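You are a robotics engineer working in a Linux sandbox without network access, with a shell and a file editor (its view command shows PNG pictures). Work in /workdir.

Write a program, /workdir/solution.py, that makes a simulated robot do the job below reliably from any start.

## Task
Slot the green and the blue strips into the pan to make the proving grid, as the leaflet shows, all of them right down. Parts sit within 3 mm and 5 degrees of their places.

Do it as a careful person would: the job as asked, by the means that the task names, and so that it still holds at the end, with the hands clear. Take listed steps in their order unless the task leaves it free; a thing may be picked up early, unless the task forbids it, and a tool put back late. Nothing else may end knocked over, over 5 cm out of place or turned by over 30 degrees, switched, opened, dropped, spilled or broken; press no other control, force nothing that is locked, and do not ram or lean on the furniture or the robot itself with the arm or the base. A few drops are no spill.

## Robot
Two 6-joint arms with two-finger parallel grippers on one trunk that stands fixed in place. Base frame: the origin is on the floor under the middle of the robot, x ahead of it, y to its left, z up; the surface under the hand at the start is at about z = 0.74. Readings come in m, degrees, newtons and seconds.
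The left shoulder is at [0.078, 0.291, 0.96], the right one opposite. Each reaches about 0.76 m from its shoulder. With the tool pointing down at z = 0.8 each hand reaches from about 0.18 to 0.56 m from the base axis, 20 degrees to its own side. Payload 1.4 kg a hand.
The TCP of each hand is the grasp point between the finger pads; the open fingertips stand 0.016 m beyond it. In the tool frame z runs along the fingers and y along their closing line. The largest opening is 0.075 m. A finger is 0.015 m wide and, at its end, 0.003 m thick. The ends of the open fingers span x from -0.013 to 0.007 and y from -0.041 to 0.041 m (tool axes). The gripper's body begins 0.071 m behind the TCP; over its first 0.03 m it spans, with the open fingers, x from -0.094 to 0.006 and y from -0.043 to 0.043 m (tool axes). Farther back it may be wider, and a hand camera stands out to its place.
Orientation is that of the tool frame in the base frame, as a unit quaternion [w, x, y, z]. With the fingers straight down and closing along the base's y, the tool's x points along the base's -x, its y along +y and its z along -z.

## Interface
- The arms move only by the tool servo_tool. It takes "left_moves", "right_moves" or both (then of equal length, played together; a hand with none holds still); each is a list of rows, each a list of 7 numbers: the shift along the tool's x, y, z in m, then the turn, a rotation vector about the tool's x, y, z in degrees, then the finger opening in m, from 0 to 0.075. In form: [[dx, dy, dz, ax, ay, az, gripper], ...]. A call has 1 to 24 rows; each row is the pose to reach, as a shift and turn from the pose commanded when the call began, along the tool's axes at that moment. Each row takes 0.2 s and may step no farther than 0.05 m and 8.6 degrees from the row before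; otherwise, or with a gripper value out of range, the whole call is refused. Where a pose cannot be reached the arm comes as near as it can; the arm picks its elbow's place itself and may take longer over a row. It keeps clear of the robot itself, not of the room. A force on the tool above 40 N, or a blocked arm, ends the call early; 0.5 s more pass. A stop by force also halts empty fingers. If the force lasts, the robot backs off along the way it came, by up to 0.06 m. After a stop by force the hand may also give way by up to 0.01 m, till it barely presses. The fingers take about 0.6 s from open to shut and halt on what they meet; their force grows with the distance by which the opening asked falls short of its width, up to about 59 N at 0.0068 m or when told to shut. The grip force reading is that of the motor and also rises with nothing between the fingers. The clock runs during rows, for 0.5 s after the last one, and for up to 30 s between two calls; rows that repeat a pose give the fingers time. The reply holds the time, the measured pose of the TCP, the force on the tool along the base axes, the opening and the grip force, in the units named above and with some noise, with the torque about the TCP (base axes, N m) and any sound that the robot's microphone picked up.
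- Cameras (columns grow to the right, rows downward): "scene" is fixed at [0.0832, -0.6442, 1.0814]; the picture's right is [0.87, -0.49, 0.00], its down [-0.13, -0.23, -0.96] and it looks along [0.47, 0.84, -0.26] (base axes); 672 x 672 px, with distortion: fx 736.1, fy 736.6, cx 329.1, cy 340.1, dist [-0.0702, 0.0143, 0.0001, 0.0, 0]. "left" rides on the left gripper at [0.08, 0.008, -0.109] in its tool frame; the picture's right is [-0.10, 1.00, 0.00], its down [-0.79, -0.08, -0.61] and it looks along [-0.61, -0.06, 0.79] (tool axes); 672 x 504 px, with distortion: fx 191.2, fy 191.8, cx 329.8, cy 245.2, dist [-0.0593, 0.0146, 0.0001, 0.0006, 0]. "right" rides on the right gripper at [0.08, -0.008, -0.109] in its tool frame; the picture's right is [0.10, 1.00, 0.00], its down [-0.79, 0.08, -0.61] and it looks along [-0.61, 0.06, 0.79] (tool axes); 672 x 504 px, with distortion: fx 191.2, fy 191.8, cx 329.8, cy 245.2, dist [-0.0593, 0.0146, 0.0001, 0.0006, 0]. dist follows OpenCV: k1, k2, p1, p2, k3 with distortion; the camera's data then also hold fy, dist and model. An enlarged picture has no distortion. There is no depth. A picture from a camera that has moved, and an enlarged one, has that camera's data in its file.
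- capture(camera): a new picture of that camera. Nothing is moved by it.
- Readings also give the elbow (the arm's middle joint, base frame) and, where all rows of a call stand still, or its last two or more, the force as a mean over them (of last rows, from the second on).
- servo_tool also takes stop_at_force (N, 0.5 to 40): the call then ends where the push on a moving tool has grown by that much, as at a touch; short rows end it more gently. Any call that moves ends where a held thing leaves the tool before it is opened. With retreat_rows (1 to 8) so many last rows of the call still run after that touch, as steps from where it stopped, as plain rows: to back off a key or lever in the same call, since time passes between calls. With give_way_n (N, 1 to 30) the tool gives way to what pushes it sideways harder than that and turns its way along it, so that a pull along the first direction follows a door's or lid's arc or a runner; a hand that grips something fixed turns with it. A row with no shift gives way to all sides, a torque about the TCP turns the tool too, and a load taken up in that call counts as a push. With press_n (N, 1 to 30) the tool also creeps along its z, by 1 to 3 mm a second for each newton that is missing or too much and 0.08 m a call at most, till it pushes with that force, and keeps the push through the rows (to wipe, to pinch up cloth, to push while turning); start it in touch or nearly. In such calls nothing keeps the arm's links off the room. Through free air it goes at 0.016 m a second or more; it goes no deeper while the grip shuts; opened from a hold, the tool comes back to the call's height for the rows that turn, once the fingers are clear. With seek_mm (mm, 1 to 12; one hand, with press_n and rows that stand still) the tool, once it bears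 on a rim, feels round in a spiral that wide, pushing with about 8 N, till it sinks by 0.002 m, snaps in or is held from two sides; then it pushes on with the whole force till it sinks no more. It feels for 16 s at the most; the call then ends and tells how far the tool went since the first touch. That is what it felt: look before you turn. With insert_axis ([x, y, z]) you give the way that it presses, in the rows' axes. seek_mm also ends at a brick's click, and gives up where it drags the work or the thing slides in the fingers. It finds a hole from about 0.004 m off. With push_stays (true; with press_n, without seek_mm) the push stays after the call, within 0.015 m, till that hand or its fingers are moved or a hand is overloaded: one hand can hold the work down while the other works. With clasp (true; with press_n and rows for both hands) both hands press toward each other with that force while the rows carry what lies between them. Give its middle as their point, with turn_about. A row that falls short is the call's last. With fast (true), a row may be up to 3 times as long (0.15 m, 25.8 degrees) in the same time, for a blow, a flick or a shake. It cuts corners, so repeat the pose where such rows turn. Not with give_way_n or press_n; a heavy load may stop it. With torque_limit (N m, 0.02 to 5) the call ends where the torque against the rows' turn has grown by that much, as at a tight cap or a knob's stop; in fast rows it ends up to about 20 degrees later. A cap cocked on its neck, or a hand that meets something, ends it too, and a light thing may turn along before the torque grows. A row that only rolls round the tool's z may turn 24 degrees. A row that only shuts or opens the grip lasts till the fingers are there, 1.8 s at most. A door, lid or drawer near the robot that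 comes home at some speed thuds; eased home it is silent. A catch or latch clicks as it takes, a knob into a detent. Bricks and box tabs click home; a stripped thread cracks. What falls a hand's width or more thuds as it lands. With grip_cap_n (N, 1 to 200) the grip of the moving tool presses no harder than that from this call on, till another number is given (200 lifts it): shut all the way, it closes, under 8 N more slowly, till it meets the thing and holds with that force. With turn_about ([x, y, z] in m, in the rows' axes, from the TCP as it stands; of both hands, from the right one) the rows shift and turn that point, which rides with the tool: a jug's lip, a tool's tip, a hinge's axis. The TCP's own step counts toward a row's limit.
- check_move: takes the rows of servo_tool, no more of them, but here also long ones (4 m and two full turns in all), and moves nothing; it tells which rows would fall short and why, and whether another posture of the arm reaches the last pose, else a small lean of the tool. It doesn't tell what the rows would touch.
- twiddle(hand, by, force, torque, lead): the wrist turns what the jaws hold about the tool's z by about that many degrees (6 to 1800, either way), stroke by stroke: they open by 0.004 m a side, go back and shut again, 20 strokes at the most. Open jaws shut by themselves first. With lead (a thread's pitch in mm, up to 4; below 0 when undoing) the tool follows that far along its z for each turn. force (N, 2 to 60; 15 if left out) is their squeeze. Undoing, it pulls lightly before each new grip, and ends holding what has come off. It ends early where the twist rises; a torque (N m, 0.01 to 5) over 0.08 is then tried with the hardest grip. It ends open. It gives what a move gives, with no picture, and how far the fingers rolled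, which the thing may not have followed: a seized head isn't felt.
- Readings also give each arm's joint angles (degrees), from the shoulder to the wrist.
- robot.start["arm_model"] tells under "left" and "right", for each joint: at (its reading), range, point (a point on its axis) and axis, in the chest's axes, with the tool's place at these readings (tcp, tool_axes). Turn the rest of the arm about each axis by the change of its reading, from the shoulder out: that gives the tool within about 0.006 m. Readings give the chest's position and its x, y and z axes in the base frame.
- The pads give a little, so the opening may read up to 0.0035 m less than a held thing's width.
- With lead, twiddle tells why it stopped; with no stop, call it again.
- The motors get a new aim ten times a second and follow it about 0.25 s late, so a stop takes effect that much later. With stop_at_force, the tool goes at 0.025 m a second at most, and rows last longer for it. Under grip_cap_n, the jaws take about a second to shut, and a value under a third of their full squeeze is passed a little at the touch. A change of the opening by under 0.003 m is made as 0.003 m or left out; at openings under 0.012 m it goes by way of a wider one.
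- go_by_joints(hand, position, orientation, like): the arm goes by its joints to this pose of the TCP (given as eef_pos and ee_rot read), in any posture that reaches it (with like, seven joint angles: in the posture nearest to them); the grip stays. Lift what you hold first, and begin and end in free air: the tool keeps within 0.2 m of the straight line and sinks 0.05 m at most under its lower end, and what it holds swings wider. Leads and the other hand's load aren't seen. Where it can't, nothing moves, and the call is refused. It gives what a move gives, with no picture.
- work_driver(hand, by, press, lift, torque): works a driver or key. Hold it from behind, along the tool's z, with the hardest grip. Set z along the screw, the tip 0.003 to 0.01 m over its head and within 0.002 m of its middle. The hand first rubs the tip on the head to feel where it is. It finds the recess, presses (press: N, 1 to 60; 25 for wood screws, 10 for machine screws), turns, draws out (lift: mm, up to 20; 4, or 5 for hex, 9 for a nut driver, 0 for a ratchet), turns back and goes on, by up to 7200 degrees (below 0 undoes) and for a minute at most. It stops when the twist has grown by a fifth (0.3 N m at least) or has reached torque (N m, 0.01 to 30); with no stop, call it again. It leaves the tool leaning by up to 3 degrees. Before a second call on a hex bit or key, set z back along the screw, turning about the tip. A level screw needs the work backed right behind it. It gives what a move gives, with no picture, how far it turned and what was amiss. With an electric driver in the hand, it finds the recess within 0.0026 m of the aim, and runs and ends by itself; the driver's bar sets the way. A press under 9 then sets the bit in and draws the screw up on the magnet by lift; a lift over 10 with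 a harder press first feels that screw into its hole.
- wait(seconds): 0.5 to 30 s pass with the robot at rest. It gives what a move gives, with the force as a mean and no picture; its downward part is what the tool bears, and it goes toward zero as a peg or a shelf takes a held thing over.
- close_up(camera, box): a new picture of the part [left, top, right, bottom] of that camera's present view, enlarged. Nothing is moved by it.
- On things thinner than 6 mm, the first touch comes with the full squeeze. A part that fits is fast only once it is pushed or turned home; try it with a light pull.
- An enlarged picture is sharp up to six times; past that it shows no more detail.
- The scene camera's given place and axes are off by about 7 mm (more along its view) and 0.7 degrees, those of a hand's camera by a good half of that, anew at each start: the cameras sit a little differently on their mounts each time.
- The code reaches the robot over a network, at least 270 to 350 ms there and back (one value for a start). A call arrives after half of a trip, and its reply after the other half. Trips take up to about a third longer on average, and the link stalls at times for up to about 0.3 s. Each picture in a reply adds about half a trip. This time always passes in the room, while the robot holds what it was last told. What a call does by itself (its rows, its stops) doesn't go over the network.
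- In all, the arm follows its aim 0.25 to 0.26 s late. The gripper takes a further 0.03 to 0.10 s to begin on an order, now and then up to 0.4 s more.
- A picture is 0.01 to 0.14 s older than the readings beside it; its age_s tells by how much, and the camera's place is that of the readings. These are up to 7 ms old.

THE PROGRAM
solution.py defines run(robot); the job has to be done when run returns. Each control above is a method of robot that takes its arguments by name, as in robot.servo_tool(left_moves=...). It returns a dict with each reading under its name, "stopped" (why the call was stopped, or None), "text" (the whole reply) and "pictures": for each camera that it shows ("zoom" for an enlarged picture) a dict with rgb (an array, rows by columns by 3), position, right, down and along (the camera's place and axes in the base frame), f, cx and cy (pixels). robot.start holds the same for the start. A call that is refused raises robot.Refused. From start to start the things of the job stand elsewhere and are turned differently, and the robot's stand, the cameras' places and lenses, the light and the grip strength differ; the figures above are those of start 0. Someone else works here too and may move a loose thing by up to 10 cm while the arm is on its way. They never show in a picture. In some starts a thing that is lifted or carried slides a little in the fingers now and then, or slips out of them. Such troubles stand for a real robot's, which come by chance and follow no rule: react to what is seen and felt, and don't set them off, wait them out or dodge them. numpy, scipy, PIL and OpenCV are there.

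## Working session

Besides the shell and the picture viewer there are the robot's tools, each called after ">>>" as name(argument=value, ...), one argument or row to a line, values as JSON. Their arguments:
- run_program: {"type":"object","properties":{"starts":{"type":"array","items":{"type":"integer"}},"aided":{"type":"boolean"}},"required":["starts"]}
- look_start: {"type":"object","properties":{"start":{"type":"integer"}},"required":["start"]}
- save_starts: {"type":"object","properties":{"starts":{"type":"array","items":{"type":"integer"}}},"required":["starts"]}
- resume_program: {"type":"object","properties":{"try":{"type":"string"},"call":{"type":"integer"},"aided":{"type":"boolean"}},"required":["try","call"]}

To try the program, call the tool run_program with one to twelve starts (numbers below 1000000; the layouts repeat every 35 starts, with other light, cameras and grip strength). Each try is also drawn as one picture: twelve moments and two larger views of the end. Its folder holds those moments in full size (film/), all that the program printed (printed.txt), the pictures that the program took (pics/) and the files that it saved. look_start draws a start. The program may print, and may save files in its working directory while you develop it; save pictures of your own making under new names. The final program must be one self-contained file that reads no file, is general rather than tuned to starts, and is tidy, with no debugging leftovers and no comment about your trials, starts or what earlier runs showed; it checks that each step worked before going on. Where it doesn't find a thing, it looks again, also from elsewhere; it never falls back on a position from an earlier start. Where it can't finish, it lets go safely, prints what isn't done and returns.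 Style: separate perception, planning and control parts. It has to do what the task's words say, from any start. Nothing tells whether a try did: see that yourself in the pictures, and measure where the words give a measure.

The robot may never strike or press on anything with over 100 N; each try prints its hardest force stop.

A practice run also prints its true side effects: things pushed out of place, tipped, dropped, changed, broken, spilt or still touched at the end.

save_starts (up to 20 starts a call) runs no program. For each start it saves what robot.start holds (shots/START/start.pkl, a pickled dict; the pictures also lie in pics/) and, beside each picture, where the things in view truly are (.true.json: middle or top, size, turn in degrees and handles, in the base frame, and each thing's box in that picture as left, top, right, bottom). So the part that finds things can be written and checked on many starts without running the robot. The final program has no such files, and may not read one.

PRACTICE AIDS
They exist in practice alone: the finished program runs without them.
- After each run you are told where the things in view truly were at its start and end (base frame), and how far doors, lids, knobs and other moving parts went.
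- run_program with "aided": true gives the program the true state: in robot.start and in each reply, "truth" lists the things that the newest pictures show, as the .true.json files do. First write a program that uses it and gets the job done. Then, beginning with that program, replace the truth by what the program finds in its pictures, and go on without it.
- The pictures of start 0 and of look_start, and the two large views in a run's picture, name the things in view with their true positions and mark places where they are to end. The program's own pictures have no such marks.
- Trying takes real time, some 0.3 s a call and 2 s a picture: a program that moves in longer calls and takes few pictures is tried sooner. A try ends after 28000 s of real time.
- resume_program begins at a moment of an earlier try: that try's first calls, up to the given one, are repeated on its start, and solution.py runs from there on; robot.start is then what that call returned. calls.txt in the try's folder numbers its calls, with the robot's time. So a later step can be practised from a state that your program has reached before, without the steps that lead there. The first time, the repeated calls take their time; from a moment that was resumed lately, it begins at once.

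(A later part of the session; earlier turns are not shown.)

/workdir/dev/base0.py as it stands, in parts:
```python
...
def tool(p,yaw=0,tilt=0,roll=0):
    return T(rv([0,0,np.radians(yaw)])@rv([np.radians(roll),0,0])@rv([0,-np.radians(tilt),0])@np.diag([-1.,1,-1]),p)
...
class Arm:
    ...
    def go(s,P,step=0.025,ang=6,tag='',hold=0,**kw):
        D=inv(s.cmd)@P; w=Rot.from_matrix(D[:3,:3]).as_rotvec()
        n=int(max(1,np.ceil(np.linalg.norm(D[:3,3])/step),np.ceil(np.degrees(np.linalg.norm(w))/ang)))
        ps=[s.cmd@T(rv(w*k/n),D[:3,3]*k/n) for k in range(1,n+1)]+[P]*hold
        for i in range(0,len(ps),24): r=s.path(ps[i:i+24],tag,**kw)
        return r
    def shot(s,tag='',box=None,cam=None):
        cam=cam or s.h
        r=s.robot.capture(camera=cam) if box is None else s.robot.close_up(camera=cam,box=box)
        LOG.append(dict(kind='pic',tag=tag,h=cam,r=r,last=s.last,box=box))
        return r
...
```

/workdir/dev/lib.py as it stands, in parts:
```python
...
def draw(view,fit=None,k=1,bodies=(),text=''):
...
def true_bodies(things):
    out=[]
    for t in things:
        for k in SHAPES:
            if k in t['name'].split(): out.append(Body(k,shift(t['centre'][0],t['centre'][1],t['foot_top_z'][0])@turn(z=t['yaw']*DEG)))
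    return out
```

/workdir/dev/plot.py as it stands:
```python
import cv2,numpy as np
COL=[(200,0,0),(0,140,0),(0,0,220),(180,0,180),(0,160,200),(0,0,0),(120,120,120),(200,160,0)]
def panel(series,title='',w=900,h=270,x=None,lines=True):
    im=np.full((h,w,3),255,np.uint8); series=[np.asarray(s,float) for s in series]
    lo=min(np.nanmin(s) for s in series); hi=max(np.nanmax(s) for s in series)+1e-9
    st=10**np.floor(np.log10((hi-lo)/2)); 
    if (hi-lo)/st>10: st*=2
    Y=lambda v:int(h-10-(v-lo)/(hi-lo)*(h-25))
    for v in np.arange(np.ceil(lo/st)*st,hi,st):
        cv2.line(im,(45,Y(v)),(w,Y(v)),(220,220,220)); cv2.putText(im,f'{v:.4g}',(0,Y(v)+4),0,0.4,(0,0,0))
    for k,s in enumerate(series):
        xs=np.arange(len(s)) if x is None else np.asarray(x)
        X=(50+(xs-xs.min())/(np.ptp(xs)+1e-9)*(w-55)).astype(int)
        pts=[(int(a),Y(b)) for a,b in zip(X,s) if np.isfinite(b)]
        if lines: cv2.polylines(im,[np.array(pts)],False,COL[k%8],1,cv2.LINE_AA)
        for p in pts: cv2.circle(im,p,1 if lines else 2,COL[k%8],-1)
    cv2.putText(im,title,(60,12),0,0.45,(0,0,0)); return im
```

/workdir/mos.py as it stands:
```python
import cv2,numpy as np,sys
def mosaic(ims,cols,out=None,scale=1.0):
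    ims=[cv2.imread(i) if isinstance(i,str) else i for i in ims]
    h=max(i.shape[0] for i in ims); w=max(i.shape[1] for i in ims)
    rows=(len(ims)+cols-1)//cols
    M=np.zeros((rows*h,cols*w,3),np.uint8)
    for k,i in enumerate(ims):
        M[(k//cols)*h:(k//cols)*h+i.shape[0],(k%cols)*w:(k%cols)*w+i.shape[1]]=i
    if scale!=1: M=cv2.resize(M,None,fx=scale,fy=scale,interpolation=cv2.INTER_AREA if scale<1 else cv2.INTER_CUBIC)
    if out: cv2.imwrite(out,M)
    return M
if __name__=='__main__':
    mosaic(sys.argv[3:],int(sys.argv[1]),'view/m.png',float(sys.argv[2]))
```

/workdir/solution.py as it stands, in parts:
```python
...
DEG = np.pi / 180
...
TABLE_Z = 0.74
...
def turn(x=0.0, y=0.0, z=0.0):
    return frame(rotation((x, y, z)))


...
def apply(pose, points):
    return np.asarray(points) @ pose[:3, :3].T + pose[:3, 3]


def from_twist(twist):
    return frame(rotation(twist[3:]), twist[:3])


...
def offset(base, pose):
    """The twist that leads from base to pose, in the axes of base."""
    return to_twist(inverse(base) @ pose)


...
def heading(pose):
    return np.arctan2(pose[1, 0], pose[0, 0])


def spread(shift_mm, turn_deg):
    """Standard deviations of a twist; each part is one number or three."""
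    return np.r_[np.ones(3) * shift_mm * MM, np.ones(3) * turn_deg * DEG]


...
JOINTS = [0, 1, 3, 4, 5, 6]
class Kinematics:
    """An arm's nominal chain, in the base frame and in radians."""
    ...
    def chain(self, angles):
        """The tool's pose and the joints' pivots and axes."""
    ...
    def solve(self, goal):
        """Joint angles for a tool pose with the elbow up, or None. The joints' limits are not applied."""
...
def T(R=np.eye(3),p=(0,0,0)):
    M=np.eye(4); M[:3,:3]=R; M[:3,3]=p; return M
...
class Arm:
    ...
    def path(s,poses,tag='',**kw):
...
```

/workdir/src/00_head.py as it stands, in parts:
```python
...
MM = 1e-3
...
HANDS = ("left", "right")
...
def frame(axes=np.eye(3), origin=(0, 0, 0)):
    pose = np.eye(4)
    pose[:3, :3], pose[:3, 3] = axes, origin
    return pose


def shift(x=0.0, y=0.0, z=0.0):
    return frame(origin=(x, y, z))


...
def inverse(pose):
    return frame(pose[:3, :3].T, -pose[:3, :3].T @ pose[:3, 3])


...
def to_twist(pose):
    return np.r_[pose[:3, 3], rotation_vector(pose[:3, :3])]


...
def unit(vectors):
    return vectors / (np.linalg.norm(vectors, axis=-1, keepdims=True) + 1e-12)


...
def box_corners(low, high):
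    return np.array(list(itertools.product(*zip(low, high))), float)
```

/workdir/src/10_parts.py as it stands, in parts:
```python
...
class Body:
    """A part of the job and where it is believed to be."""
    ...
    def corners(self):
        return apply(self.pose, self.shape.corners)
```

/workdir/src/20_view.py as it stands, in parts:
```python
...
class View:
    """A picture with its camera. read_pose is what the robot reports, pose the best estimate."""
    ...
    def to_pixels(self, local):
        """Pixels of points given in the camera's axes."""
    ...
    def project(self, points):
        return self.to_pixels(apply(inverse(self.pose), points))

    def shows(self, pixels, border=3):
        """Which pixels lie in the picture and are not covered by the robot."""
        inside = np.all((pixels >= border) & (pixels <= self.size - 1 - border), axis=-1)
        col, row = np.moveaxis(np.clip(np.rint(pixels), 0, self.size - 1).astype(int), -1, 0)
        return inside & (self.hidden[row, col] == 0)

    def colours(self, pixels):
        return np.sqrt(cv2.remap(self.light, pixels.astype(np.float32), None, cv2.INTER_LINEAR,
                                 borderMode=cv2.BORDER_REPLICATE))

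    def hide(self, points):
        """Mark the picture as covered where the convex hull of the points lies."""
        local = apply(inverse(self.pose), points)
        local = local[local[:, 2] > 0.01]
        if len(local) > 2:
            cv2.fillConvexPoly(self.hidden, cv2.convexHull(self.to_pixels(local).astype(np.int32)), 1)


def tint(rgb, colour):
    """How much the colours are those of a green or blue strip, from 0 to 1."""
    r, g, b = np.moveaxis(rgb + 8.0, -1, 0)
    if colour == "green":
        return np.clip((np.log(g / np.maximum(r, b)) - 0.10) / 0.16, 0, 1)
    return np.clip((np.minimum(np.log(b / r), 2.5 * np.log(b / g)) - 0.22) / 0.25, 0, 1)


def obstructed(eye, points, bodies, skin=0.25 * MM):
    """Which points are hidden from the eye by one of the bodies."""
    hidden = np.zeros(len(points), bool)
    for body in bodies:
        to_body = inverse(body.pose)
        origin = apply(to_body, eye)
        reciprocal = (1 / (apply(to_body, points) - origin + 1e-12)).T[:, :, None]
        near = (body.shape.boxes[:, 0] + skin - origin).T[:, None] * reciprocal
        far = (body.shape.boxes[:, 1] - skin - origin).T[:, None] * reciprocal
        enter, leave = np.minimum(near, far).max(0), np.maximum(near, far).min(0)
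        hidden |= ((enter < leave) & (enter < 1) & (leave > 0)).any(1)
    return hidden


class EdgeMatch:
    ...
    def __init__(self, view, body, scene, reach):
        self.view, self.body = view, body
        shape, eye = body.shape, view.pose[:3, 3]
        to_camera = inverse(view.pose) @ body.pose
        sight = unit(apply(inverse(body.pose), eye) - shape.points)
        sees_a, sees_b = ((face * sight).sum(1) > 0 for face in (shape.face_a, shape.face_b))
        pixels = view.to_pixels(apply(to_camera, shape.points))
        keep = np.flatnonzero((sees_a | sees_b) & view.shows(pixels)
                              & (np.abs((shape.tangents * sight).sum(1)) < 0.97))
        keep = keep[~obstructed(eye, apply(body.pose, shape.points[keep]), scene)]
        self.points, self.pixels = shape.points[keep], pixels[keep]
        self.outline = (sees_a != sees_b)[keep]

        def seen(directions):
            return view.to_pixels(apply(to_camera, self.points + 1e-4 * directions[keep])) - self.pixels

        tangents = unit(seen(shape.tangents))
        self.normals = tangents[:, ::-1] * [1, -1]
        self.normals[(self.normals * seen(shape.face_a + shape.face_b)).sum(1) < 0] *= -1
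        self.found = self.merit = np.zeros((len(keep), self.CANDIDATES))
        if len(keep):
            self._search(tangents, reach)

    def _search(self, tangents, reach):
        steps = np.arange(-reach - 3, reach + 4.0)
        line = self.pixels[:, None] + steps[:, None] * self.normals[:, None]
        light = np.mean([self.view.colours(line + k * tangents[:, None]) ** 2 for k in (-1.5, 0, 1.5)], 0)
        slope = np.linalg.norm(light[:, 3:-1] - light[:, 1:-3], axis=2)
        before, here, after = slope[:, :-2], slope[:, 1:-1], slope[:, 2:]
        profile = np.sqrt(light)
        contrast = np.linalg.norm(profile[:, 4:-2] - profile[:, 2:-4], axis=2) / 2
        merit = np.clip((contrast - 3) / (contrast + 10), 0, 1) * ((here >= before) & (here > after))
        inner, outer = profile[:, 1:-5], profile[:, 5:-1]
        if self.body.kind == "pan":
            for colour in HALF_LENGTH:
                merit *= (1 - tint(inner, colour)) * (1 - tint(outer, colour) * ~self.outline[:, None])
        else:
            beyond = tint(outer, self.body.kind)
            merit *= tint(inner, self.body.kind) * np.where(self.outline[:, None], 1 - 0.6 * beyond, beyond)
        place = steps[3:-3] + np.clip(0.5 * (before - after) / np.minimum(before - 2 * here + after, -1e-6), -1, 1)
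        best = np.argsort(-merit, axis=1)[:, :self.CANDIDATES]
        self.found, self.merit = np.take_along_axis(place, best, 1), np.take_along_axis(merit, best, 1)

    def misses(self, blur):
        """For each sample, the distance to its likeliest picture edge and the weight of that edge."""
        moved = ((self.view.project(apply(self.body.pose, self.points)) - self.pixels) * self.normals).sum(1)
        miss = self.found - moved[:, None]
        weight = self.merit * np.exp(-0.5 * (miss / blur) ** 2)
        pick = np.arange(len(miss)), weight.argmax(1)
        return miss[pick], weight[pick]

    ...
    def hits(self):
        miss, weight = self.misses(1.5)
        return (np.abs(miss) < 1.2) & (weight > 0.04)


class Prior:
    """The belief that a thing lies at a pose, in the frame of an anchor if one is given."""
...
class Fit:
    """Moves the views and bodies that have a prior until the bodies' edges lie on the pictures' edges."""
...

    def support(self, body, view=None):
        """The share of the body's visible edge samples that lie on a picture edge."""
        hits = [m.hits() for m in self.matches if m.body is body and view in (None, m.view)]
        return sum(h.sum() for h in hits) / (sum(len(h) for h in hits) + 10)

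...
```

>>> run_program(
  starts=[0,15],
  aided=true,
)

```text
start 0: the program ran to its end; ended at 519 s after 144 calls; force stops 0; side effects: none; picture: runs/007_start0/film.png
truly, at the start (base frame, m): slotted pan middle [0.436, 0.055, 0.754], turned -9.0 degrees; long green strip middle [0.49, 0.21, 0.764], turned 0.0 degrees; long green strip middle [0.49, 0.246, 0.764], turned 0.0 degrees; long green strip middle [0.49, 0.282, 0.764], turned 0.0 degrees; short blue strip middle [0.49, -0.11, 0.764], turned 0.0 degrees; short blue strip middle [0.49, -0.146, 0.764], turned 0.0 degrees; short blue strip middle [0.49, -0.182, 0.764], turned 0.0 degrees; short blue strip middle [0.49, -0.218, 0.764], turned 0.0 degrees; small crock middle [0.535, -0.42, 0.812], turned 180.0 degrees; red knob middle [0.51, 0.425, 0.755], turned -90.0 degrees
truly, at the end (base frame, m): slotted pan middle [0.436, 0.055, 0.754], turned -9.0 degrees; long green strip middle [0.49, 0.21, 0.764], turned 0.0 degrees; long green strip middle [0.49, 0.246, 0.764], turned 0.0 degrees; long green strip middle [0.49, 0.282, 0.764], turned 0.0 degrees; short blue strip middle [0.49, -0.11, 0.764], turned 0.0 degrees; short blue strip middle [0.49, -0.146, 0.764], turned 0.0 degrees; short blue strip middle [0.49, -0.182, 0.764], turned 0.0 degrees; short blue strip middle [0.49, -0.218, 0.764], turned 0.0 degrees; small crock middle [0.535, -0.42, 0.812], turned 180.0 degrees; proving grid leaflet middle [0.778, 0.085, 0.873], turned -82.0 degrees; red knob middle [0.51, 0.425, 0.755], turned -90.0 degrees; large crock middle [0.785, -0.4, 0.836], turned 180.0 degrees; brass screw cap middle [0.455, 0.495, 0.747], turned -90.0 degrees
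left none [-1.01  0.3  -0.92 -0.03  0.05  0.15  0.04 -0.18 -0.03] [1.42 1.01 3.26 0.18 0.66 0.63 0.51 0.34 0.31]
left c1 [-0.6   0.44 -0.9  -0.06 -0.08  0.35 -0.22 -0.14  0.  ] [0.91 0.83 1.07 0.12 0.19 0.24 0.14 0.09 0.09]
left c1.5 [-1.03  0.59 -1.27 -0.06 -0.15  0.55 -0.35 -0.19 -0.14] [0.59 1.03 0.39 0.09 0.14 0.24 0.2  0.07 0.07]
left d1.5 [-0.93  0.8  -0.95 -0.04 -0.1   0.39 -0.14 -0.02  0.08] [0.7  0.74 1.22 0.1  0.24 0.21 0.19 0.07 0.08]
left d2.5 [-1.03  0.67 -0.86 -0.02 -0.11  0.38 -0.14 -0.05 -0.02] [0.58 0.39 0.62 0.07 0.14 0.17 0.14 0.08 0.11]
left D2 [-0.93  0.59 -0.87 -0.03 -0.06  0.3  -0.09 -0.07  0.  ] [0.49 0.42 0.61 0.03 0.12 0.13 0.15 0.07 0.13]
left s1.6 [-0.59  0.54 -0.25 -0.05 -0.08  0.2  -0.03 -0.08 -0.01] [0.29 0.63 0.66 0.08 0.11 0.2  0.22 0.08 0.1 ]
right none [ 0.03 -1.28 -0.78 -0.18  0.03  0.14 -0.07 -0.07 -0.08] [1.16 1.34 3.28 0.23 0.67 0.52 0.38 0.28 0.26]
right c1 [-0.95  0.09 -1.48  0.04  0.08  0.23 -0.13 -0.09 -0.11] [0.91 0.52 1.56 0.06 0.19 0.29 0.21 0.09 0.1 ]
right c1.5 [-1.44  0.11 -1.52  0.05 -0.03  0.41 -0.21 -0.15 -0.17] [0.77 0.47 0.54 0.06 0.16 0.28 0.21 0.08 0.08]
right d1.5 [-1.08  0.08 -1.79  0.06  0.14  0.2  -0.08 -0.02 -0.05] [0.58 0.71 1.78 0.09 0.28 0.15 0.15 0.12 0.12]
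right d2.5 [-0.92 -0.06 -0.97  0.    0.12  0.04  0.1  -0.11 -0.04] [0.61 0.47 0.68 0.05 0.12 0.22 0.13 0.06 0.17]
right D2 [-1.16  0.39 -0.69  0.07  0.08  0.03  0.14 -0.12 -0.07] [0.47 0.34 0.66 0.04 0.07 0.15 0.12 0.08 0.1 ]
right s1.6 [-1.2   0.56 -1.03  0.07  0.11  0.07  0.08 -0.16  0.02] [0.44 0.8  0.4  0.08 0.16 0.23 0.16 0.07 0.06]

start 15: the program ran to its end; ended at 525 s after 144 calls; force stops 0; side effects: none; picture: runs/007_start15/film.png
truly, at the start (base frame, m): slotted pan middle [0.543, 0.048, 0.754], turned -95.0 degrees; long green strip middle [0.54, 0.21, 0.764], turned 0.0 degrees; long green strip middle [0.54, 0.246, 0.764], turned 0.0 degrees; long green strip middle [0.54, 0.282, 0.764], turned 0.0 degrees; short blue strip middle [0.54, -0.11, 0.764], turned 0.0 degrees; short blue strip middle [0.54, -0.146, 0.764], turned 0.0 degrees; short blue strip middle [0.54, -0.182, 0.764], turned 0.0 degrees; short blue strip middle [0.54, -0.218, 0.764], turned 0.0 degrees; small crock middle [0.585, -0.42, 0.812], turned 180.0 degrees
truly, at the end (base frame, m): slotted pan middle [0.543, 0.048, 0.754], turned -95.0 degrees; long green strip middle [0.54, 0.21, 0.764], turned 0.0 degrees; long green strip middle [0.54, 0.246, 0.764], turned 0.0 degrees; long green strip middle [0.54, 0.282, 0.764], turned 0.0 degrees; short blue strip middle [0.54, -0.11, 0.764], turned 0.0 degrees; short blue strip middle [0.54, -0.146, 0.764], turned 0.0 degrees; short blue strip middle [0.54, -0.182, 0.764], turned 0.0 degrees; short blue strip middle [0.54, -0.218, 0.764], turned 0.0 degrees; small crock middle [0.585, -0.42, 0.812], turned 180.0 degrees; proving grid leaflet middle [0.809, -0.034, 0.873], turned -98.0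 degrees; red knob middle [0.56, 0.425, 0.755], turned -90.0 degrees
left none [ 0.18  0.87 -1.19 -0.14  0.24 -0.11  0.11 -0.09 -0.07] [2.21 0.92 3.06 0.18 0.52 0.63 0.41 0.37 0.24]
left c1 [-0.3   0.68 -1.08 -0.07  0.05  0.18 -0.1  -0.05 -0.09] [0.39 0.68 1.17 0.08 0.24 0.16 0.16 0.1  0.11]
left c1.5 [-0.36  0.88 -1.2  -0.13 -0.12  0.48 -0.38 -0.18 -0.21] [0.88 0.51 0.52 0.07 0.13 0.22 0.19 0.09 0.12]
left d1.5 [-0.84  0.97 -0.71 -0.06 -0.05  0.24  0.01 -0.03  0.01] [0.44 0.37 0.9  0.06 0.16 0.15 0.13 0.12 0.17]
left d2.5 [-1.17  1.1  -0.72 -0.04 -0.07  0.29  0.04 -0.01 -0.05] [0.49 0.39 0.38 0.04 0.15 0.22 0.16 0.06 0.11]
left D2 [-0.97  1.03 -0.55 -0.07 -0.05  0.22  0.07 -0.06 -0.02] [0.53 0.23 0.36 0.04 0.08 0.19 0.09 0.06 0.11]
left s1.6 [-0.96  0.78 -0.21 -0.03 -0.05  0.13  0.15 -0.03  0.01] [0.62 0.41 0.56 0.06 0.08 0.2  0.2  0.07 0.06]
right none [-0.7  -0.49 -0.76 -0.05  0.05  0.11  0.06 -0.05  0.06] [1.36 1.31 3.36 0.24 0.69 0.52 0.29 0.26 0.37]
right c1 [-0.61  0.06 -1.65  0.    0.08  0.26 -0.24 -0.12 -0.11] [0.67 0.53 1.12 0.06 0.16 0.13 0.13 0.13 0.12]
right c1.5 [-1.14  0.3  -1.98  0.04 -0.03  0.51 -0.43 -0.19 -0.13] [0.68 0.24 0.72 0.06 0.07 0.19 0.21 0.08 0.07]
right d1.5 [-1.   -0.01 -1.52  0.07  0.14  0.13 -0.    0.04  0.04] [0.7  0.5  1.45 0.07 0.27 0.19 0.12 0.08 0.12]
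right d2.5 [-1.01 -0.04 -1.32  0.04  0.08  0.18 -0.03 -0.02 -0.01] [0.64 0.51 0.6  0.05 0.07 0.11 0.13 0.08 0.14]
right D2 [-0.87  0.09 -1.05  0.08  0.11  0.08  0.04  0.04 -0.02] [0.61 0.29 0.66 0.06 0.16 0.14 0.12 0.06 0.1 ]
right s1.6 [-0.67  0.22 -0.56  0.07  0.04  0.06  0.03  0.03  0.03] [0.49 0.55 0.69 0.06 0.11 0.14 0.16 0.1  0.12]
```

```bash
cd /workdir; cat > dev/e5.py <<'E'
def run(robot):
    L=Arm(robot,'left'); R=Arm(robot,'right')
    def tr(tag):
        r=L.shot(tag); print(tag,[(t['centre'],t['yaw'],t['tilt']) for t in r['truth'] if 'pan' in t['name']],L.last['left_eef_pos'],L.last['left_wrist_force'])
        return [t for t in r['truth'] if 'pan' in t['name']][0]
    L.go(tool([0.33,0.3,1.0],0,0)); L.go(tool([0.45,0.06,0.9],0,15)); t=tr('a')
    L.go(tool([t['centre'][0]-0.04,t['centre'][1],0.83],0,20)); t=tr('b')
    L.go(tool([t['centre'][0]-0.04,t['centre'][1],0.83],0,20)); t=tr('b')
    x,y=t['centre'][0]-0.04,t['centre'][1]
    L.go(tool([x,y,0.772],0,20),step=0.01); tr('c')
    for k in range(1,5):
        L.go(tool([x-0.04*k,y,0.772],0,20),step=0.005); tr('d')
    L.go(tool([x-0.15,y,0.772],0,20),step=0.005)
    L.go(tool([x-0.15,y,0.9],0,20)); tr('e')
E
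cat dev/base0.py dev/e5.py > solution.py
```

```text
(no output)
```

>>> run_program(
  starts=[3],
  aided=true,
)

```text
start 3: the program ran to its end; ended at 29 s after 20 calls; force stops 0; side effects: none; picture: runs/008_start3/film.png
truly, at the start (base frame, m): slotted pan middle [0.577, 0.057, 0.754], turned -100.0 degrees; long green strip middle [0.54, 0.21, 0.764], turned 0.0 degrees; long green strip middle [0.54, 0.246, 0.764], turned 0.0 degrees; long green strip middle [0.54, 0.282, 0.764], turned 0.0 degrees; short blue strip middle [0.54, -0.11, 0.764], turned 0.0 degrees; short blue strip middle [0.54, -0.146, 0.764], turned 0.0 degrees; short blue strip middle [0.54, -0.182, 0.764], turned 0.0 degrees; short blue strip middle [0.54, -0.218, 0.764], turned 0.0 degrees; brass screw cap middle [0.505, 0.495, 0.747], turned -90.0 degrees; small crock middle [0.585, -0.42, 0.812], turned 180.0 degrees; red knob middle [0.56, 0.425, 0.755], turned -90.0 degrees; press stand middle [0.565, 0.62, 0.781], turned -90.0 degrees; plunger middle [0.615, 0.495, 0.794], turned -90.0 degrees; brass noodle die middle [0.505, 0.745, 0.745], turned -90.0 degrees
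truly, at the end (base frame, m): slotted pan middle [0.499, 0.055, 0.754], turned -93.0 degrees; long green strip middle [0.54, 0.21, 0.764], turned 0.0 degrees; long green strip middle [0.54, 0.246, 0.764], turned 0.0 degrees; long green strip middle [0.54, 0.282, 0.764], turned 0.0 degrees; short blue strip middle [0.54, -0.11, 0.764], turned 0.0 degrees; short blue strip middle [0.54, -0.146, 0.764], turned 0.0 degrees; short blue strip middle [0.54, -0.182, 0.764], turned 0.0 degrees; short blue strip middle [0.54, -0.218, 0.764], turned 0.0 degrees; small crock middle [0.585, -0.42, 0.812], turned 180.0 degrees; red knob middle [0.56, 0.425, 0.755], turned -90.0 degrees; proving grid leaflet middle [0.808, 0.078, 0.873], turned -89.0 degrees
a [([0.577, 0.057, 0.754], -100.0, 0)] [0.4503, 0.061, 0.9024] [-2.8, 1.6, -0.5]
b [([0.577, 0.057, 0.754], -100.0, 0)] [0.5355, 0.0559, 0.8351] [-3.8, 1.5, -0.2]
b [([0.577, 0.057, 0.754], -100.0, 0)] [0.5355, 0.0559, 0.8352] [-2.0, 1.9, 0.5]
c [([0.547, 0.05, 0.754], -100.0, 0)] [0.5395, 0.0532, 0.782] [-1.2, -0.7, 0.2]
d [([0.547, 0.05, 0.754], -100.0, 0)] [0.509, 0.0559, 0.7743] [3.5, 0.0, 1.1]
d [([0.547, 0.05, 0.754], -100.0, 0)] [0.476, 0.0566, 0.7754] [4.8, -1.1, -0.6]
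d [([0.529, 0.052, 0.754], -96.0, 0)] [0.447, 0.0488, 0.7829] [4.8, -0.6, 1.6]
d [([0.506, 0.054, 0.754], -92.0, 0)] [0.4167, 0.0443, 0.7889] [6.1, -2.1, 1.6]
e [([0.499, 0.055, 0.754], -93.0, 0)] [0.386, 0.0607, 0.8916] [-0.7, -0.1, -1.1]
```

```bash
cd /workdir; sed -i 's/range(1,5)/range(1,8)/; s/x-0.15/x-0.225/g' dev/e5.py; cat dev/base0.py dev/e5.py > solution.py
```

```text
(no output)
```

>>> run_program(
  starts=[3],
  aided=true,
)

```text
start 3: the program ran to its end; ended at 38 s after 26 calls; force stops 0; side effects: none; picture: runs/009_start3/film.png
truly, at the start (base frame, m): slotted pan middle [0.577, 0.057, 0.754], turned -100.0 degrees; long green strip middle [0.54, 0.21, 0.764], turned 0.0 degrees; long green strip middle [0.54, 0.246, 0.764], turned 0.0 degrees; long green strip middle [0.54, 0.282, 0.764], turned 0.0 degrees; short blue strip middle [0.54, -0.11, 0.764], turned 0.0 degrees; short blue strip middle [0.54, -0.146, 0.764], turned 0.0 degrees; short blue strip middle [0.54, -0.182, 0.764], turned 0.0 degrees; short blue strip middle [0.54, -0.218, 0.764], turned 0.0 degrees; brass screw cap middle [0.505, 0.495, 0.747], turned -90.0 degrees; small crock middle [0.585, -0.42, 0.812], turned 180.0 degrees; red knob middle [0.56, 0.425, 0.755], turned -90.0 degrees; press stand middle [0.565, 0.62, 0.781], turned -90.0 degrees; plunger middle [0.615, 0.495, 0.794], turned -90.0 degrees; brass noodle die middle [0.505, 0.745, 0.745], turned -90.0 degrees
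truly, at the end (base frame, m): slotted pan middle [0.448, 0.061, 0.754], turned -92.0 degrees; long green strip middle [0.54, 0.21, 0.764], turned 0.0 degrees; long green strip middle [0.54, 0.246, 0.764], turned 0.0 degrees; long green strip middle [0.54, 0.282, 0.764], turned 0.0 degrees; short blue strip middle [0.54, -0.11, 0.764], turned 0.0 degrees; short blue strip middle [0.54, -0.146, 0.764], turned 0.0 degrees; short blue strip middle [0.54, -0.182, 0.764], turned 0.0 degrees; short blue strip middle [0.54, -0.218, 0.764], turned 0.0 degrees; small crock middle [0.585, -0.42, 0.812], turned 180.0 degrees; red knob middle [0.56, 0.425, 0.755], turned -90.0 degrees; proving grid leaflet middle [0.808, 0.078, 0.873], turned -89.0 degrees
a [([0.577, 0.057, 0.754], -100.0, 0)] [0.4484, 0.062, 0.902] [-2.9, 1.6, -0.6]
b [([0.577, 0.057, 0.754], -100.0, 0)] [0.5361, 0.055, 0.8351] [-3.8, 1.6, -0.1]
b [([0.577, 0.057, 0.754], -100.0, 0)] [0.5362, 0.055, 0.8352] [-2.0, 1.9, 0.4]
c [([0.577, 0.057, 0.754], -100.0, 0)] [0.5382, 0.0537, 0.7792] [-2.1, 1.0, 1.2]
d [([0.577, 0.057, 0.754], -100.0, 0)] [0.5107, 0.0556, 0.7745] [5.2, -1.2, 0.6]
d [([0.564, 0.058, 0.754], -98.0, 0)] [0.4858, 0.0515, 0.7807] [5.2, -0.9, 1.2]
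d [([0.54, 0.06, 0.754], -94.0, 0)] [0.4527, 0.0463, 0.7875] [4.5, -1.6, 3.3]
d [([0.512, 0.062, 0.754], -92.0, 0)] [0.4207, 0.0436, 0.7923] [4.9, -0.3, 3.5]
d [([0.48, 0.061, 0.754], -91.0, 0)] [0.386, 0.0409, 0.7935] [4.8, 0.1, 5.1]
d [([0.45, 0.061, 0.754], -92.0, 0)] [0.3514, 0.0369, 0.7944] [5.8, -0.6, 3.8]
d [([0.45, 0.061, 0.754], -92.0, 0)] [0.3514, 0.0369, 0.7944] [5.6, -0.5, 3.6]
e [([0.448, 0.061, 0.754], -92.0, 0)] [0.3551, 0.0602, 0.8937] [-0.3, 0.2, -1.1]
```

```bash
cd /workdir; cat > dev/an7.py <<'E'
from lib import *
def rd(r,h):
    q=r[h+'_ee_rot']; return frame(Rotation.from_quat([q[1],q[2],q[3],q[0]]).as_matrix(),r[h+'_eef_pos'])
def tips(v,g):
    out=[]
    for s in (-1,1):
        y=s*(g/2+0.0015); p=v.project(np.array([[0.002,y,0.016],[0.002,y+s*0.003,0.0],[-0.01,y+s*0.006,-0.025]]))
        val=v.rgb.max(2); seed=np.rint(p[2]).astype(int); lo=val[seed[1],seed[0]]
        m=(val<lo+28).astype(np.uint8); yy,xx=np.indices(m.shape); m[np.hypot(xx-p[0,0],yy-p[0,1])>v.focal[0]*0.25]=0
        n,lab=cv2.connectedComponents(m); P=np.argwhere(lab==lab[seed[1],seed[0]])[:,::-1]; d=P@unit(p[0]-p[1]); out.append(P[d>d.max()-1].mean(0))
    return np.array(out)
def tri(v,g):
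    t=tips(v,g)
    r=least_squares(lambda x:(v.project(x+np.array([[0,-g/2-0.0015,0],[0,g/2+0.0015,0]]))-t).ravel(),[0,0,0.016]); return r.x/MM,np.abs(r.fun).max()
for h in HANDS:
    X=[]
    for s in range(35):
        st=pickle.load(open(f'shots/{s}/start.pkl','rb')); v=View(st['pictures'][h]); v.pose=inverse(rd(st,h))@v.read_pose
        x,e=tri(v,0.075)
        if e<1.2: X.append(x)
    print(h,len(X),np.median(X,0),np.mean(X,0),np.std(X,0),to_twist(v.pose)/U)
ims=[]
for s in [0,6,15]:
    L=[e for e in pickle.load(open(f'runs/006_start{s}/log.pkl','rb')) if e['kind']=='pic' and e['tag']=='fing']
    for e in L:
        h=e['h']; v=View(e['r']['pictures']['zoom']); v.pose=inverse(rd(e['last'],h))@v.read_pose; g=e['last'][h+'_opening']
        if g>0.07: x,er=tri(v,g); print(s,h,g,x,er); globals()['d'+h]=x*MM-[0.002,0,0.016]
        v.pose=shift(*-globals()['d'+h])@v.pose
        im=draw(v)
        for sg in (-1,1):
            secs=[box_corners((x0,sg*g/2,z),(x1,sg*(g/2+t),z)) for z,x0,x1,t in [(0.016,-0.003,0.003,0.003),(0,-0.013,0.007,0.008),(-0.03,-0.04,0.007,0.02),(-0.071,-0.094,0.007,0.028)]]
            for a,b in zip(secs,secs[1:]): cv2.polylines(im,[cv2.convexHull(v.project(np.r_[a,b]).astype(np.int32))],True,(0,255,255))
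        cv2.polylines(im,[cv2.convexHull(v.project(box_corners((-0.094,-0.043,-0.071),(0.006,0.043,-0.101))).astype(np.int32))],True,(0,255,255))
        if s==15: ims.append(im)
mosaic(ims,3,'view/a.png',0.7)
E
python3 dev/an7.py; df -h . | tail -1
```

```text
left 0 nan nan nan [  79.67    8.4  -108.32  -28.49  -31.19   91.85]
right 0 nan nan nan [  80.95   -7.58 -109.52  -30.54  -27.62   81.15]
0 left 0.0751 [-1.30e+09 -7.31e+05  4.45e+09] 335.1684735899825
0 right 0.0751 [-1.00e+09  1.98e+08  3.50e+09] 335.1666872263983
6 left 0.0749 [-4.65e+08 -4.10e+06  1.58e+09] 335.16727695640134
6 right 0.0749 [-5.06e+08  9.52e+07  1.74e+09] 335.1666962765641
15 left 0.075 [-1.30e+09 -1.26e+07  4.45e+09] 335.1666956391943
15 right 0.075 [-3.03e+08  5.82e+07  1.05e+09] 335.1666821242898
/dev/vda        252G  1.9G   80G   3% /
numpy/_core/fromnumeric.py:3860: RuntimeWarning: Mean of empty slice.
  return _methods._mean(a, axis=axis, dtype=dtype,
numpy/_core/_methods.py:144: RuntimeWarning: invalid value encountered in scalar divide
  ret = ret.dtype.type(ret / rcount)
numpy/_core/_methods.py:222: RuntimeWarning: Degrees of freedom <= 0 for slice
  ret = _var(a, axis=axis, dtype=dtype, out=out, ddof=ddof,
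numpy/_core/_methods.py:180: RuntimeWarning: invalid value encountered in divide
  arrmean = um.true_divide(arrmean, div, out=arrmean,
numpy/_core/_methods.py:214: RuntimeWarning: invalid value encountered in scalar divide
  ret = ret.dtype.type(ret / rcount)
```

View /workdir/view/a.png

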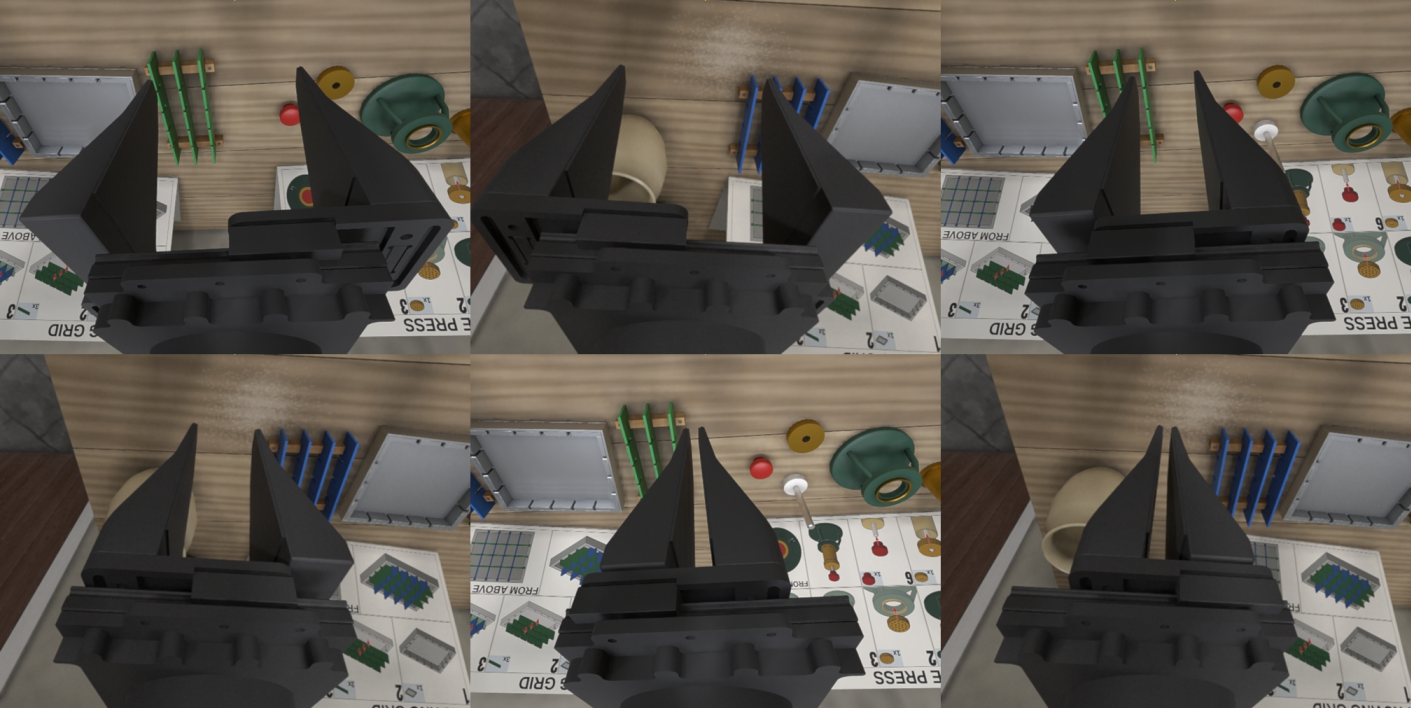

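```bash
cd /workdir; sed -i 's/v.focal\[0\]\*0.25/v.focal[0]*0.36/' dev/an7.py; python3 dev/an7.py 2>&1 | tail -8
```

```text
left 26 [ 4.63  0.43 16.32] [ 4.45  0.67 15.92] [4.15 2.79 4.61] [  79.67    8.4  -108.32  -28.49  -31.19   91.85]
right 12 [ 7.29  0.98 14.  ] [ 6.58  0.73 14.54] [1.7  1.55 3.28] [  80.95   -7.58 -109.52  -30.54  -27.62   81.15]
0 left 0.0751 [ 7.87  0.51 17.24] 1.1863853012735461
0 right 0.0751 [15.38  3.23 16.08] 28.10204263097505
6 left 0.0749 [ 1.93  5.77 52.69] 45.0832098777204
6 right 0.0749 [19.99  3.12 11.52] 26.185102150559317
15 left 0.075 [ 8.    0.55 27.07] 20.146040022597106
15 right 0.075 [ 5.97 -0.98 18.53] 0.7246200136568746
```

View /workdir/view/a.png

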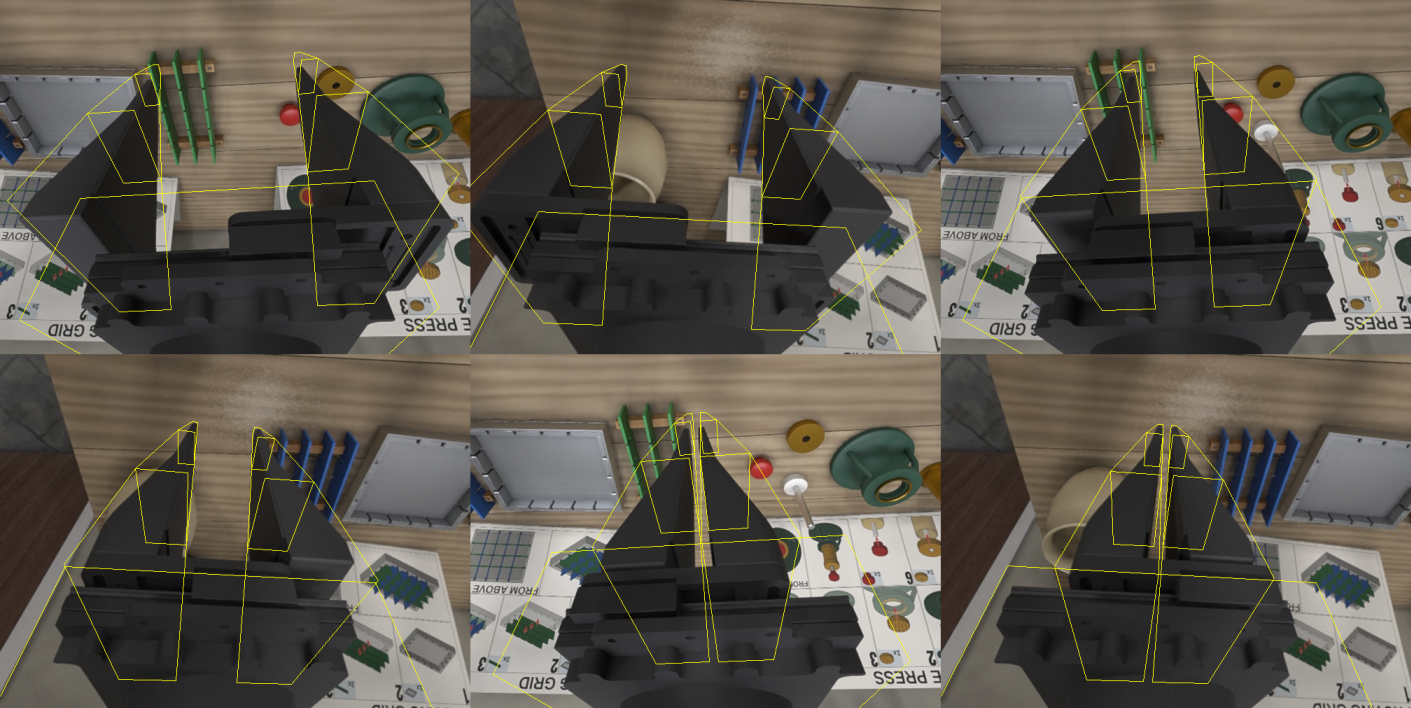

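```bash
cd /workdir; python3 - <<'E'
s=open('src/20_view.py').read()
s=s.replace('''        self.normals[(self.normals * seen(shape.face_a + shape.face_b)).sum(1) < 0] *= -1
''','''        outward = seen(shape.face_a * (sees_a != sees_b)[:, None] + shape.face_b)
        self.normals[(self.normals * outward).sum(1) < 0] *= -1
''')
s=s.replace('''            for colour in HALF_LENGTH:
                merit *= (1 - tint(inner, colour)) * (1 - tint(outer, colour) * ~self.outline[:, None])
''','''            on_rim = np.isclose(np.abs(self.points[:, :2]), PAN_HALF).any(1)[:, None]
            warming = warmth(outer) - warmth(inner)
            merit *= (1 - any_tint(inner)) * np.where(
                on_rim, np.clip(warming / 0.15, 0.15, 1).clip(any_tint(outer)),
                np.clip(1.5 - np.abs(warming) / 0.18, 0.15, 1) * (1 - any_tint(outer)))
''')
s=s.replace('''def obstructed(''','''def any_tint(rgb):
    return np.maximum(tint(rgb, "green"), tint(rgb, "blue"))


def warmth(rgb):
    """High on the wooden top, low on the metal pan."""
    return np.log((rgb[..., 0] + 8.0) / (rgb[..., 2] + 8.0))


def obstructed(''')
open('src/20_view.py','w').write(s)
E
cat > src/30_detect.py <<'E'
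# ======================================================================================
# Perception: finding things without a guess
# ======================================================================================

WORK_AREA = np.array([[0.14, -0.42], [0.78, 0.48]])
FINGERTIP = np.array([5.5, 1.5, 16]) * MM


def plan_picture(view, height, cell):
    """The work area at a height as seen from above: colours, and which cells the view shows."""
    x, y = np.meshgrid(*(np.arange(low, high, cell) for low, high in WORK_AREA.T))
    pixels = view.project(np.dstack([x, y, np.full_like(x, height)]))
    return view.colours(pixels), view.shows(pixels)


def pan_guesses(view, cell=3 * MM):
    """Poses at which a pan-sized grey patch is surrounded by wood, the best first."""
    rgb, shown = plan_picture(view, TABLE_Z + PAN_RIM, cell)
    if shown.mean() < 0.05:
        return []
    greyness = np.clip((np.percentile(warmth(rgb)[shown], 65) - warmth(rgb)) / 0.15 - 1.2, -1, 1)
    evidence = (greyness * shown * (1 - any_tint(rgb))).astype(np.float32)
    around = np.dstack(np.meshgrid(*[np.arange(-60, 61) * cell] * 2))
    ranked = []
    for yaw in np.arange(0, 180, 3) * DEG:
        beyond = (np.abs(around @ turn(z=yaw)[:2, :2]) - PAN_HALF).max(2)
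        kernel = np.select([beyond < -0.02, beyond < 0, beyond < 0.02], [0.3, 1, -1])
        _, score, _, place = cv2.minMaxLoc(cv2.filter2D(evidence, -1, kernel, borderType=cv2.BORDER_CONSTANT))
        ranked.append((score, shift(*(WORK_AREA[0] + np.array(place) * cell), TABLE_Z) @ turn(z=yaw)))
    guesses = []
    for _, pose in sorted(ranked, key=lambda entry: -entry[0]):
        if all(abs(np.sin(heading(pose) - heading(other))) > 0.12 for other in guesses):
            guesses.append(pose)
    return guesses[:3] + [guesses[0] @ turn(z=np.pi / 2)]


def strip_guesses(view, colour, cell=1 * MM):
    """Upright poses at which a streak of the colour is as long as a strip."""
    middle = TABLE_Z + 0.6 * STRIP_HEIGHT
    rgb, shown = plan_picture(view, middle, cell)
    mask = cv2.morphologyEx(((tint(rgb, colour) > 0.5) & shown).astype(np.uint8), cv2.MORPH_CLOSE, np.ones((3, 3)))
    guesses = []
    for contour in cv2.findContours(mask, cv2.RETR_EXTERNAL, cv2.CHAIN_APPROX_SIMPLE)[0]:
        centre, sides, angle = cv2.minAreaRect(contour)
        if abs(max(sides) * cell / (2 * HALF_LENGTH[colour]) - 1.05) < 0.2 and min(sides) * cell < 0.05:
            yaw = (angle + 90 * (sides[0] < sides[1])) * DEG
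            guesses.append(shift(*(WORK_AREA[0] + np.array(centre) * cell), middle - STRIP_HEIGHT / 2) @ turn(z=yaw))
    return guesses


def camera_mount(views, nominal, opening):
    """The camera's pose on the tool, from where the fingertips show in views with varied backgrounds."""
    view, brightest = views[0], np.max([v.rgb.max(2) for v in views], axis=0)
    tips = np.array([(FINGERTIP + [0, opening / 2, 0]) * [1, side, 1] for side in (-1, 1)])

    def pixels(points):
        return view.to_pixels(apply(inverse(nominal), points))

    dark = brightest < 0.65 * np.percentile(brightest, 3) + 0.35 * np.median(brightest)
    dark = cv2.morphologyEx(dark.astype(np.uint8), cv2.MORPH_OPEN, np.ones((3, 3)))
    count, labels, stats, _ = cv2.connectedComponentsWithStats(dark)
    if count < 3:
        return None
    fingers = sorted(1 + np.argsort(stats[1:, cv2.CC_STAT_AREA])[-2:], key=lambda k: stats[k, cv2.CC_STAT_LEFT])
    seen = []
    for label, tip in zip(fingers, tips):
        blob = np.argwhere(labels == label)[:, ::-1]
        reach = blob @ unit(pixels(tip) - pixels(tip - [0, 0, 0.016]))
        seen.append(blob[reach > reach.max() - 1.5].mean(0))
    result = least_squares(lambda error: (pixels(tips + error * MM) - seen).ravel(), np.zeros(3))
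    if np.abs(result.fun).max() > 0.012 * view.focal[0] or np.abs(result.x).max() > 14:
        return None
    return shift(*-result.x * MM) @ nominal


E
cat > src/50_arm.py <<'E'
# ======================================================================================
# Control
# ======================================================================================

WIDE_OPEN = 0.075
DEAD_BAND = np.array([0.4, 1.1, -1.1, 0.9, 0.6, 0.6]) * DEG
FINGER_SECTIONS = np.array([(16, -2, 6, 3), (0, -13, 7, 7), (-30, -40, 5, 17), (-71, -94, 2, 28)]) * MM


class Trouble(Exception):
    """A step did not work."""


class Arm:
    """Moves one hand. Goals are true poses: what the cameras tell of the readings' errors is allowed for."""

    def __init__(self, robot, hand):
        self.robot, self.hand, self.side = robot, hand, 1 if hand == "left" else -1
        self.kinematics = Kinematics(robot.start, hand)
        self.reading = robot.start
        self.command = self.read_pose()
        self.grip = WIDE_OPEN
        self.read_mount = inverse(self.command) @ View(robot.start["pictures"][hand]).read_pose
        self.mount = self.read_mount
        self.joint_error = np.zeros(6)
        self.residue = self.trim = np.eye(4)
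        self.doubt = spread(12, 3)
        self.settled = False
        self.settles = 0

    def read_pose(self):
        axes = Rotation.from_quat(np.roll(self.reading[f"{self.hand}_ee_rot"], -1)).as_matrix()
        return frame(axes, self.reading[f"{self.hand}_eef_pos"])

    def angles(self):
        return np.array(self.reading[f"{self.hand}_joint angles"])[JOINTS] * DEG

    def opening(self):
        return self.reading[f"{self.hand}_opening"]

    def correction(self, angles, joint_error):
        return self.kinematics.pose(angles + joint_error) @ inverse(self.kinematics.pose(angles))

    def pose(self):
        return self.correction(self.angles(), self.joint_error) @ self.read_pose() @ self.residue

    def seen_at(self, pose):
        """Take in where a picture shows the tool to be."""
        self.residue = self.residue @ inverse(self.pose()) @ pose
        if self.settled:
            self.trim = self.residue

    def angles_for(self, goal):
        angles = self.kinematics.solve(goal @ inverse(self.trim))
        return None if angles is None else angles - self.joint_error

    def slack(self, *goals):
        return min(self.kinematics.slack(self.angles_for(goal)) for goal in goals)

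    def command_for(self, goal):
        angles = self.angles_for(goal)
        if angles is None:
            raise Trouble(f"the {self.hand} hand cannot reach {goal[:3, 3].round(3)}")
        return self.kinematics.pose(angles)

    def play(self, commands):
        """Send rows; a stop by force or by a lost load raises Trouble."""
        for first in range(0, len(commands), 24):
            batch = commands[first:first + 24]
            rows = [[*(offset(self.command, pose) / np.repeat([1, DEG], 3)).tolist(), self.grip] for pose in batch]
            self.reading = self.robot.servo_tool(**{f"{self.hand}_moves": rows})
            self.command, self.settled = batch[-1], False
            if self.reading["stopped"]:
                self.command, self.settles = self.read_pose(), 0
                raise Trouble(f"the {self.hand} hand was stopped: {self.reading['stopped']}")

    @staticmethod
    def line(start, end, step, least=1):
        """Rows from start to end that keep within a step (m) and a like turn."""
        twist = offset(start, end)
        length = max(np.linalg.norm(twist[:3]), 0.25 * np.linalg.norm(twist[3:]))
        count = max(least, int(np.ceil(length / step)))
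        return [start @ from_twist(twist * k / count) for k in range(1, count + 1)]

    def jiggled(self, commands, strengths):
        """The rows with each joint rocked across its friction, so that it follows small changes."""
        angles = self.angles()
        back = inverse(self.kinematics.pose(angles))
        return [pose @ back @ self.kinematics.pose(angles + DEAD_BAND * strength * (-1) ** k)
                for k, (pose, strength) in enumerate(zip(commands, strengths))] + [commands[-1]]

    def move(self, *goals, step=0.025):
        stops = [self.command] + [self.command_for(goal) for goal in goals]
        self.play([pose for start, end in zip(stops, stops[1:]) for pose in self.line(start, end, step)])

    def settle(self, goal):
        """Come to rest exactly at a goal in free air, by a jiggle that dies away."""
        target = self.command_for(goal)
        if len(self.line(self.command, target, 0.005)) > 1:
            self.move(goal, step=0.015)
        self.play(self.jiggled([target] * 19, np.linspace(1.8, 0.4, 19)))
        self.settles += 1
        self.command = target @ from_twist(offset(target, self.read_pose()) / min(self.settles, 4))
        self.settled = True

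    def ease(self, *goals, strength=1.0, step=1.5 * MM):
        """Move slowly and with a steady jiggle, as one works a part into its seat."""
        stops = [self.command] + [self.command_for(goal) for goal in goals]
        commands = [pose for start, end in zip(stops, stops[1:]) for pose in self.line(start, end, step, 2)]
        strengths = [strength] * len(commands) + [0.8 * strength, 0.5 * strength]
        self.play(self.jiggled(commands + commands[-1:] * 2, strengths))

    def set_grip(self, opening):
        if opening != self.grip:
            self.grip = opening
            self.play([self.command] * 4)

    def haul(self, start, end):
        """Follow a line against a load; the command leads by as much as the soft joints give way."""
        lead = np.zeros(6)
        for goal in self.line(start, end, 0.008) + [end] * 5:
            target = self.command_for(goal)
            self.play(self.line(self.command, target @ from_twist(lead), 0.008))
            lead = np.clip(lead + 0.6 * offset(self.read_pose(), target), -spread(80, 20), spread(80, 20))
        self.play(self.line(self.command, self.read_pose(), 0.008))


E
cat > src/45_plan.py <<'E'
# ======================================================================================
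# Planning: grasps, moving the pan within reach, and a post for the watching hand
# ======================================================================================

GRIP_DEPTH = 8 * MM
GRIP_PLACE = {"green": 0.0, "blue": -23 * MM}
TILTS = np.array([10, 15, 20, 5, 0]) * DEG
ENTRY = {"green": PAN_RIM - SLOT_FLOOR, "blue": STRIP_HEIGHT}
CARRY_HEIGHT = 65 * MM
EASY_SLACK = 9 * DEG


def hand_pose(x, y, z, yaw=0.0, tilt=0.0):
    """Fingers down and closing across the direction yaw; with tilt they point out along that direction."""
    return shift(x, y, z) @ turn(z=yaw) @ turn(y=np.pi - tilt)


def grasp(colour, tilt):
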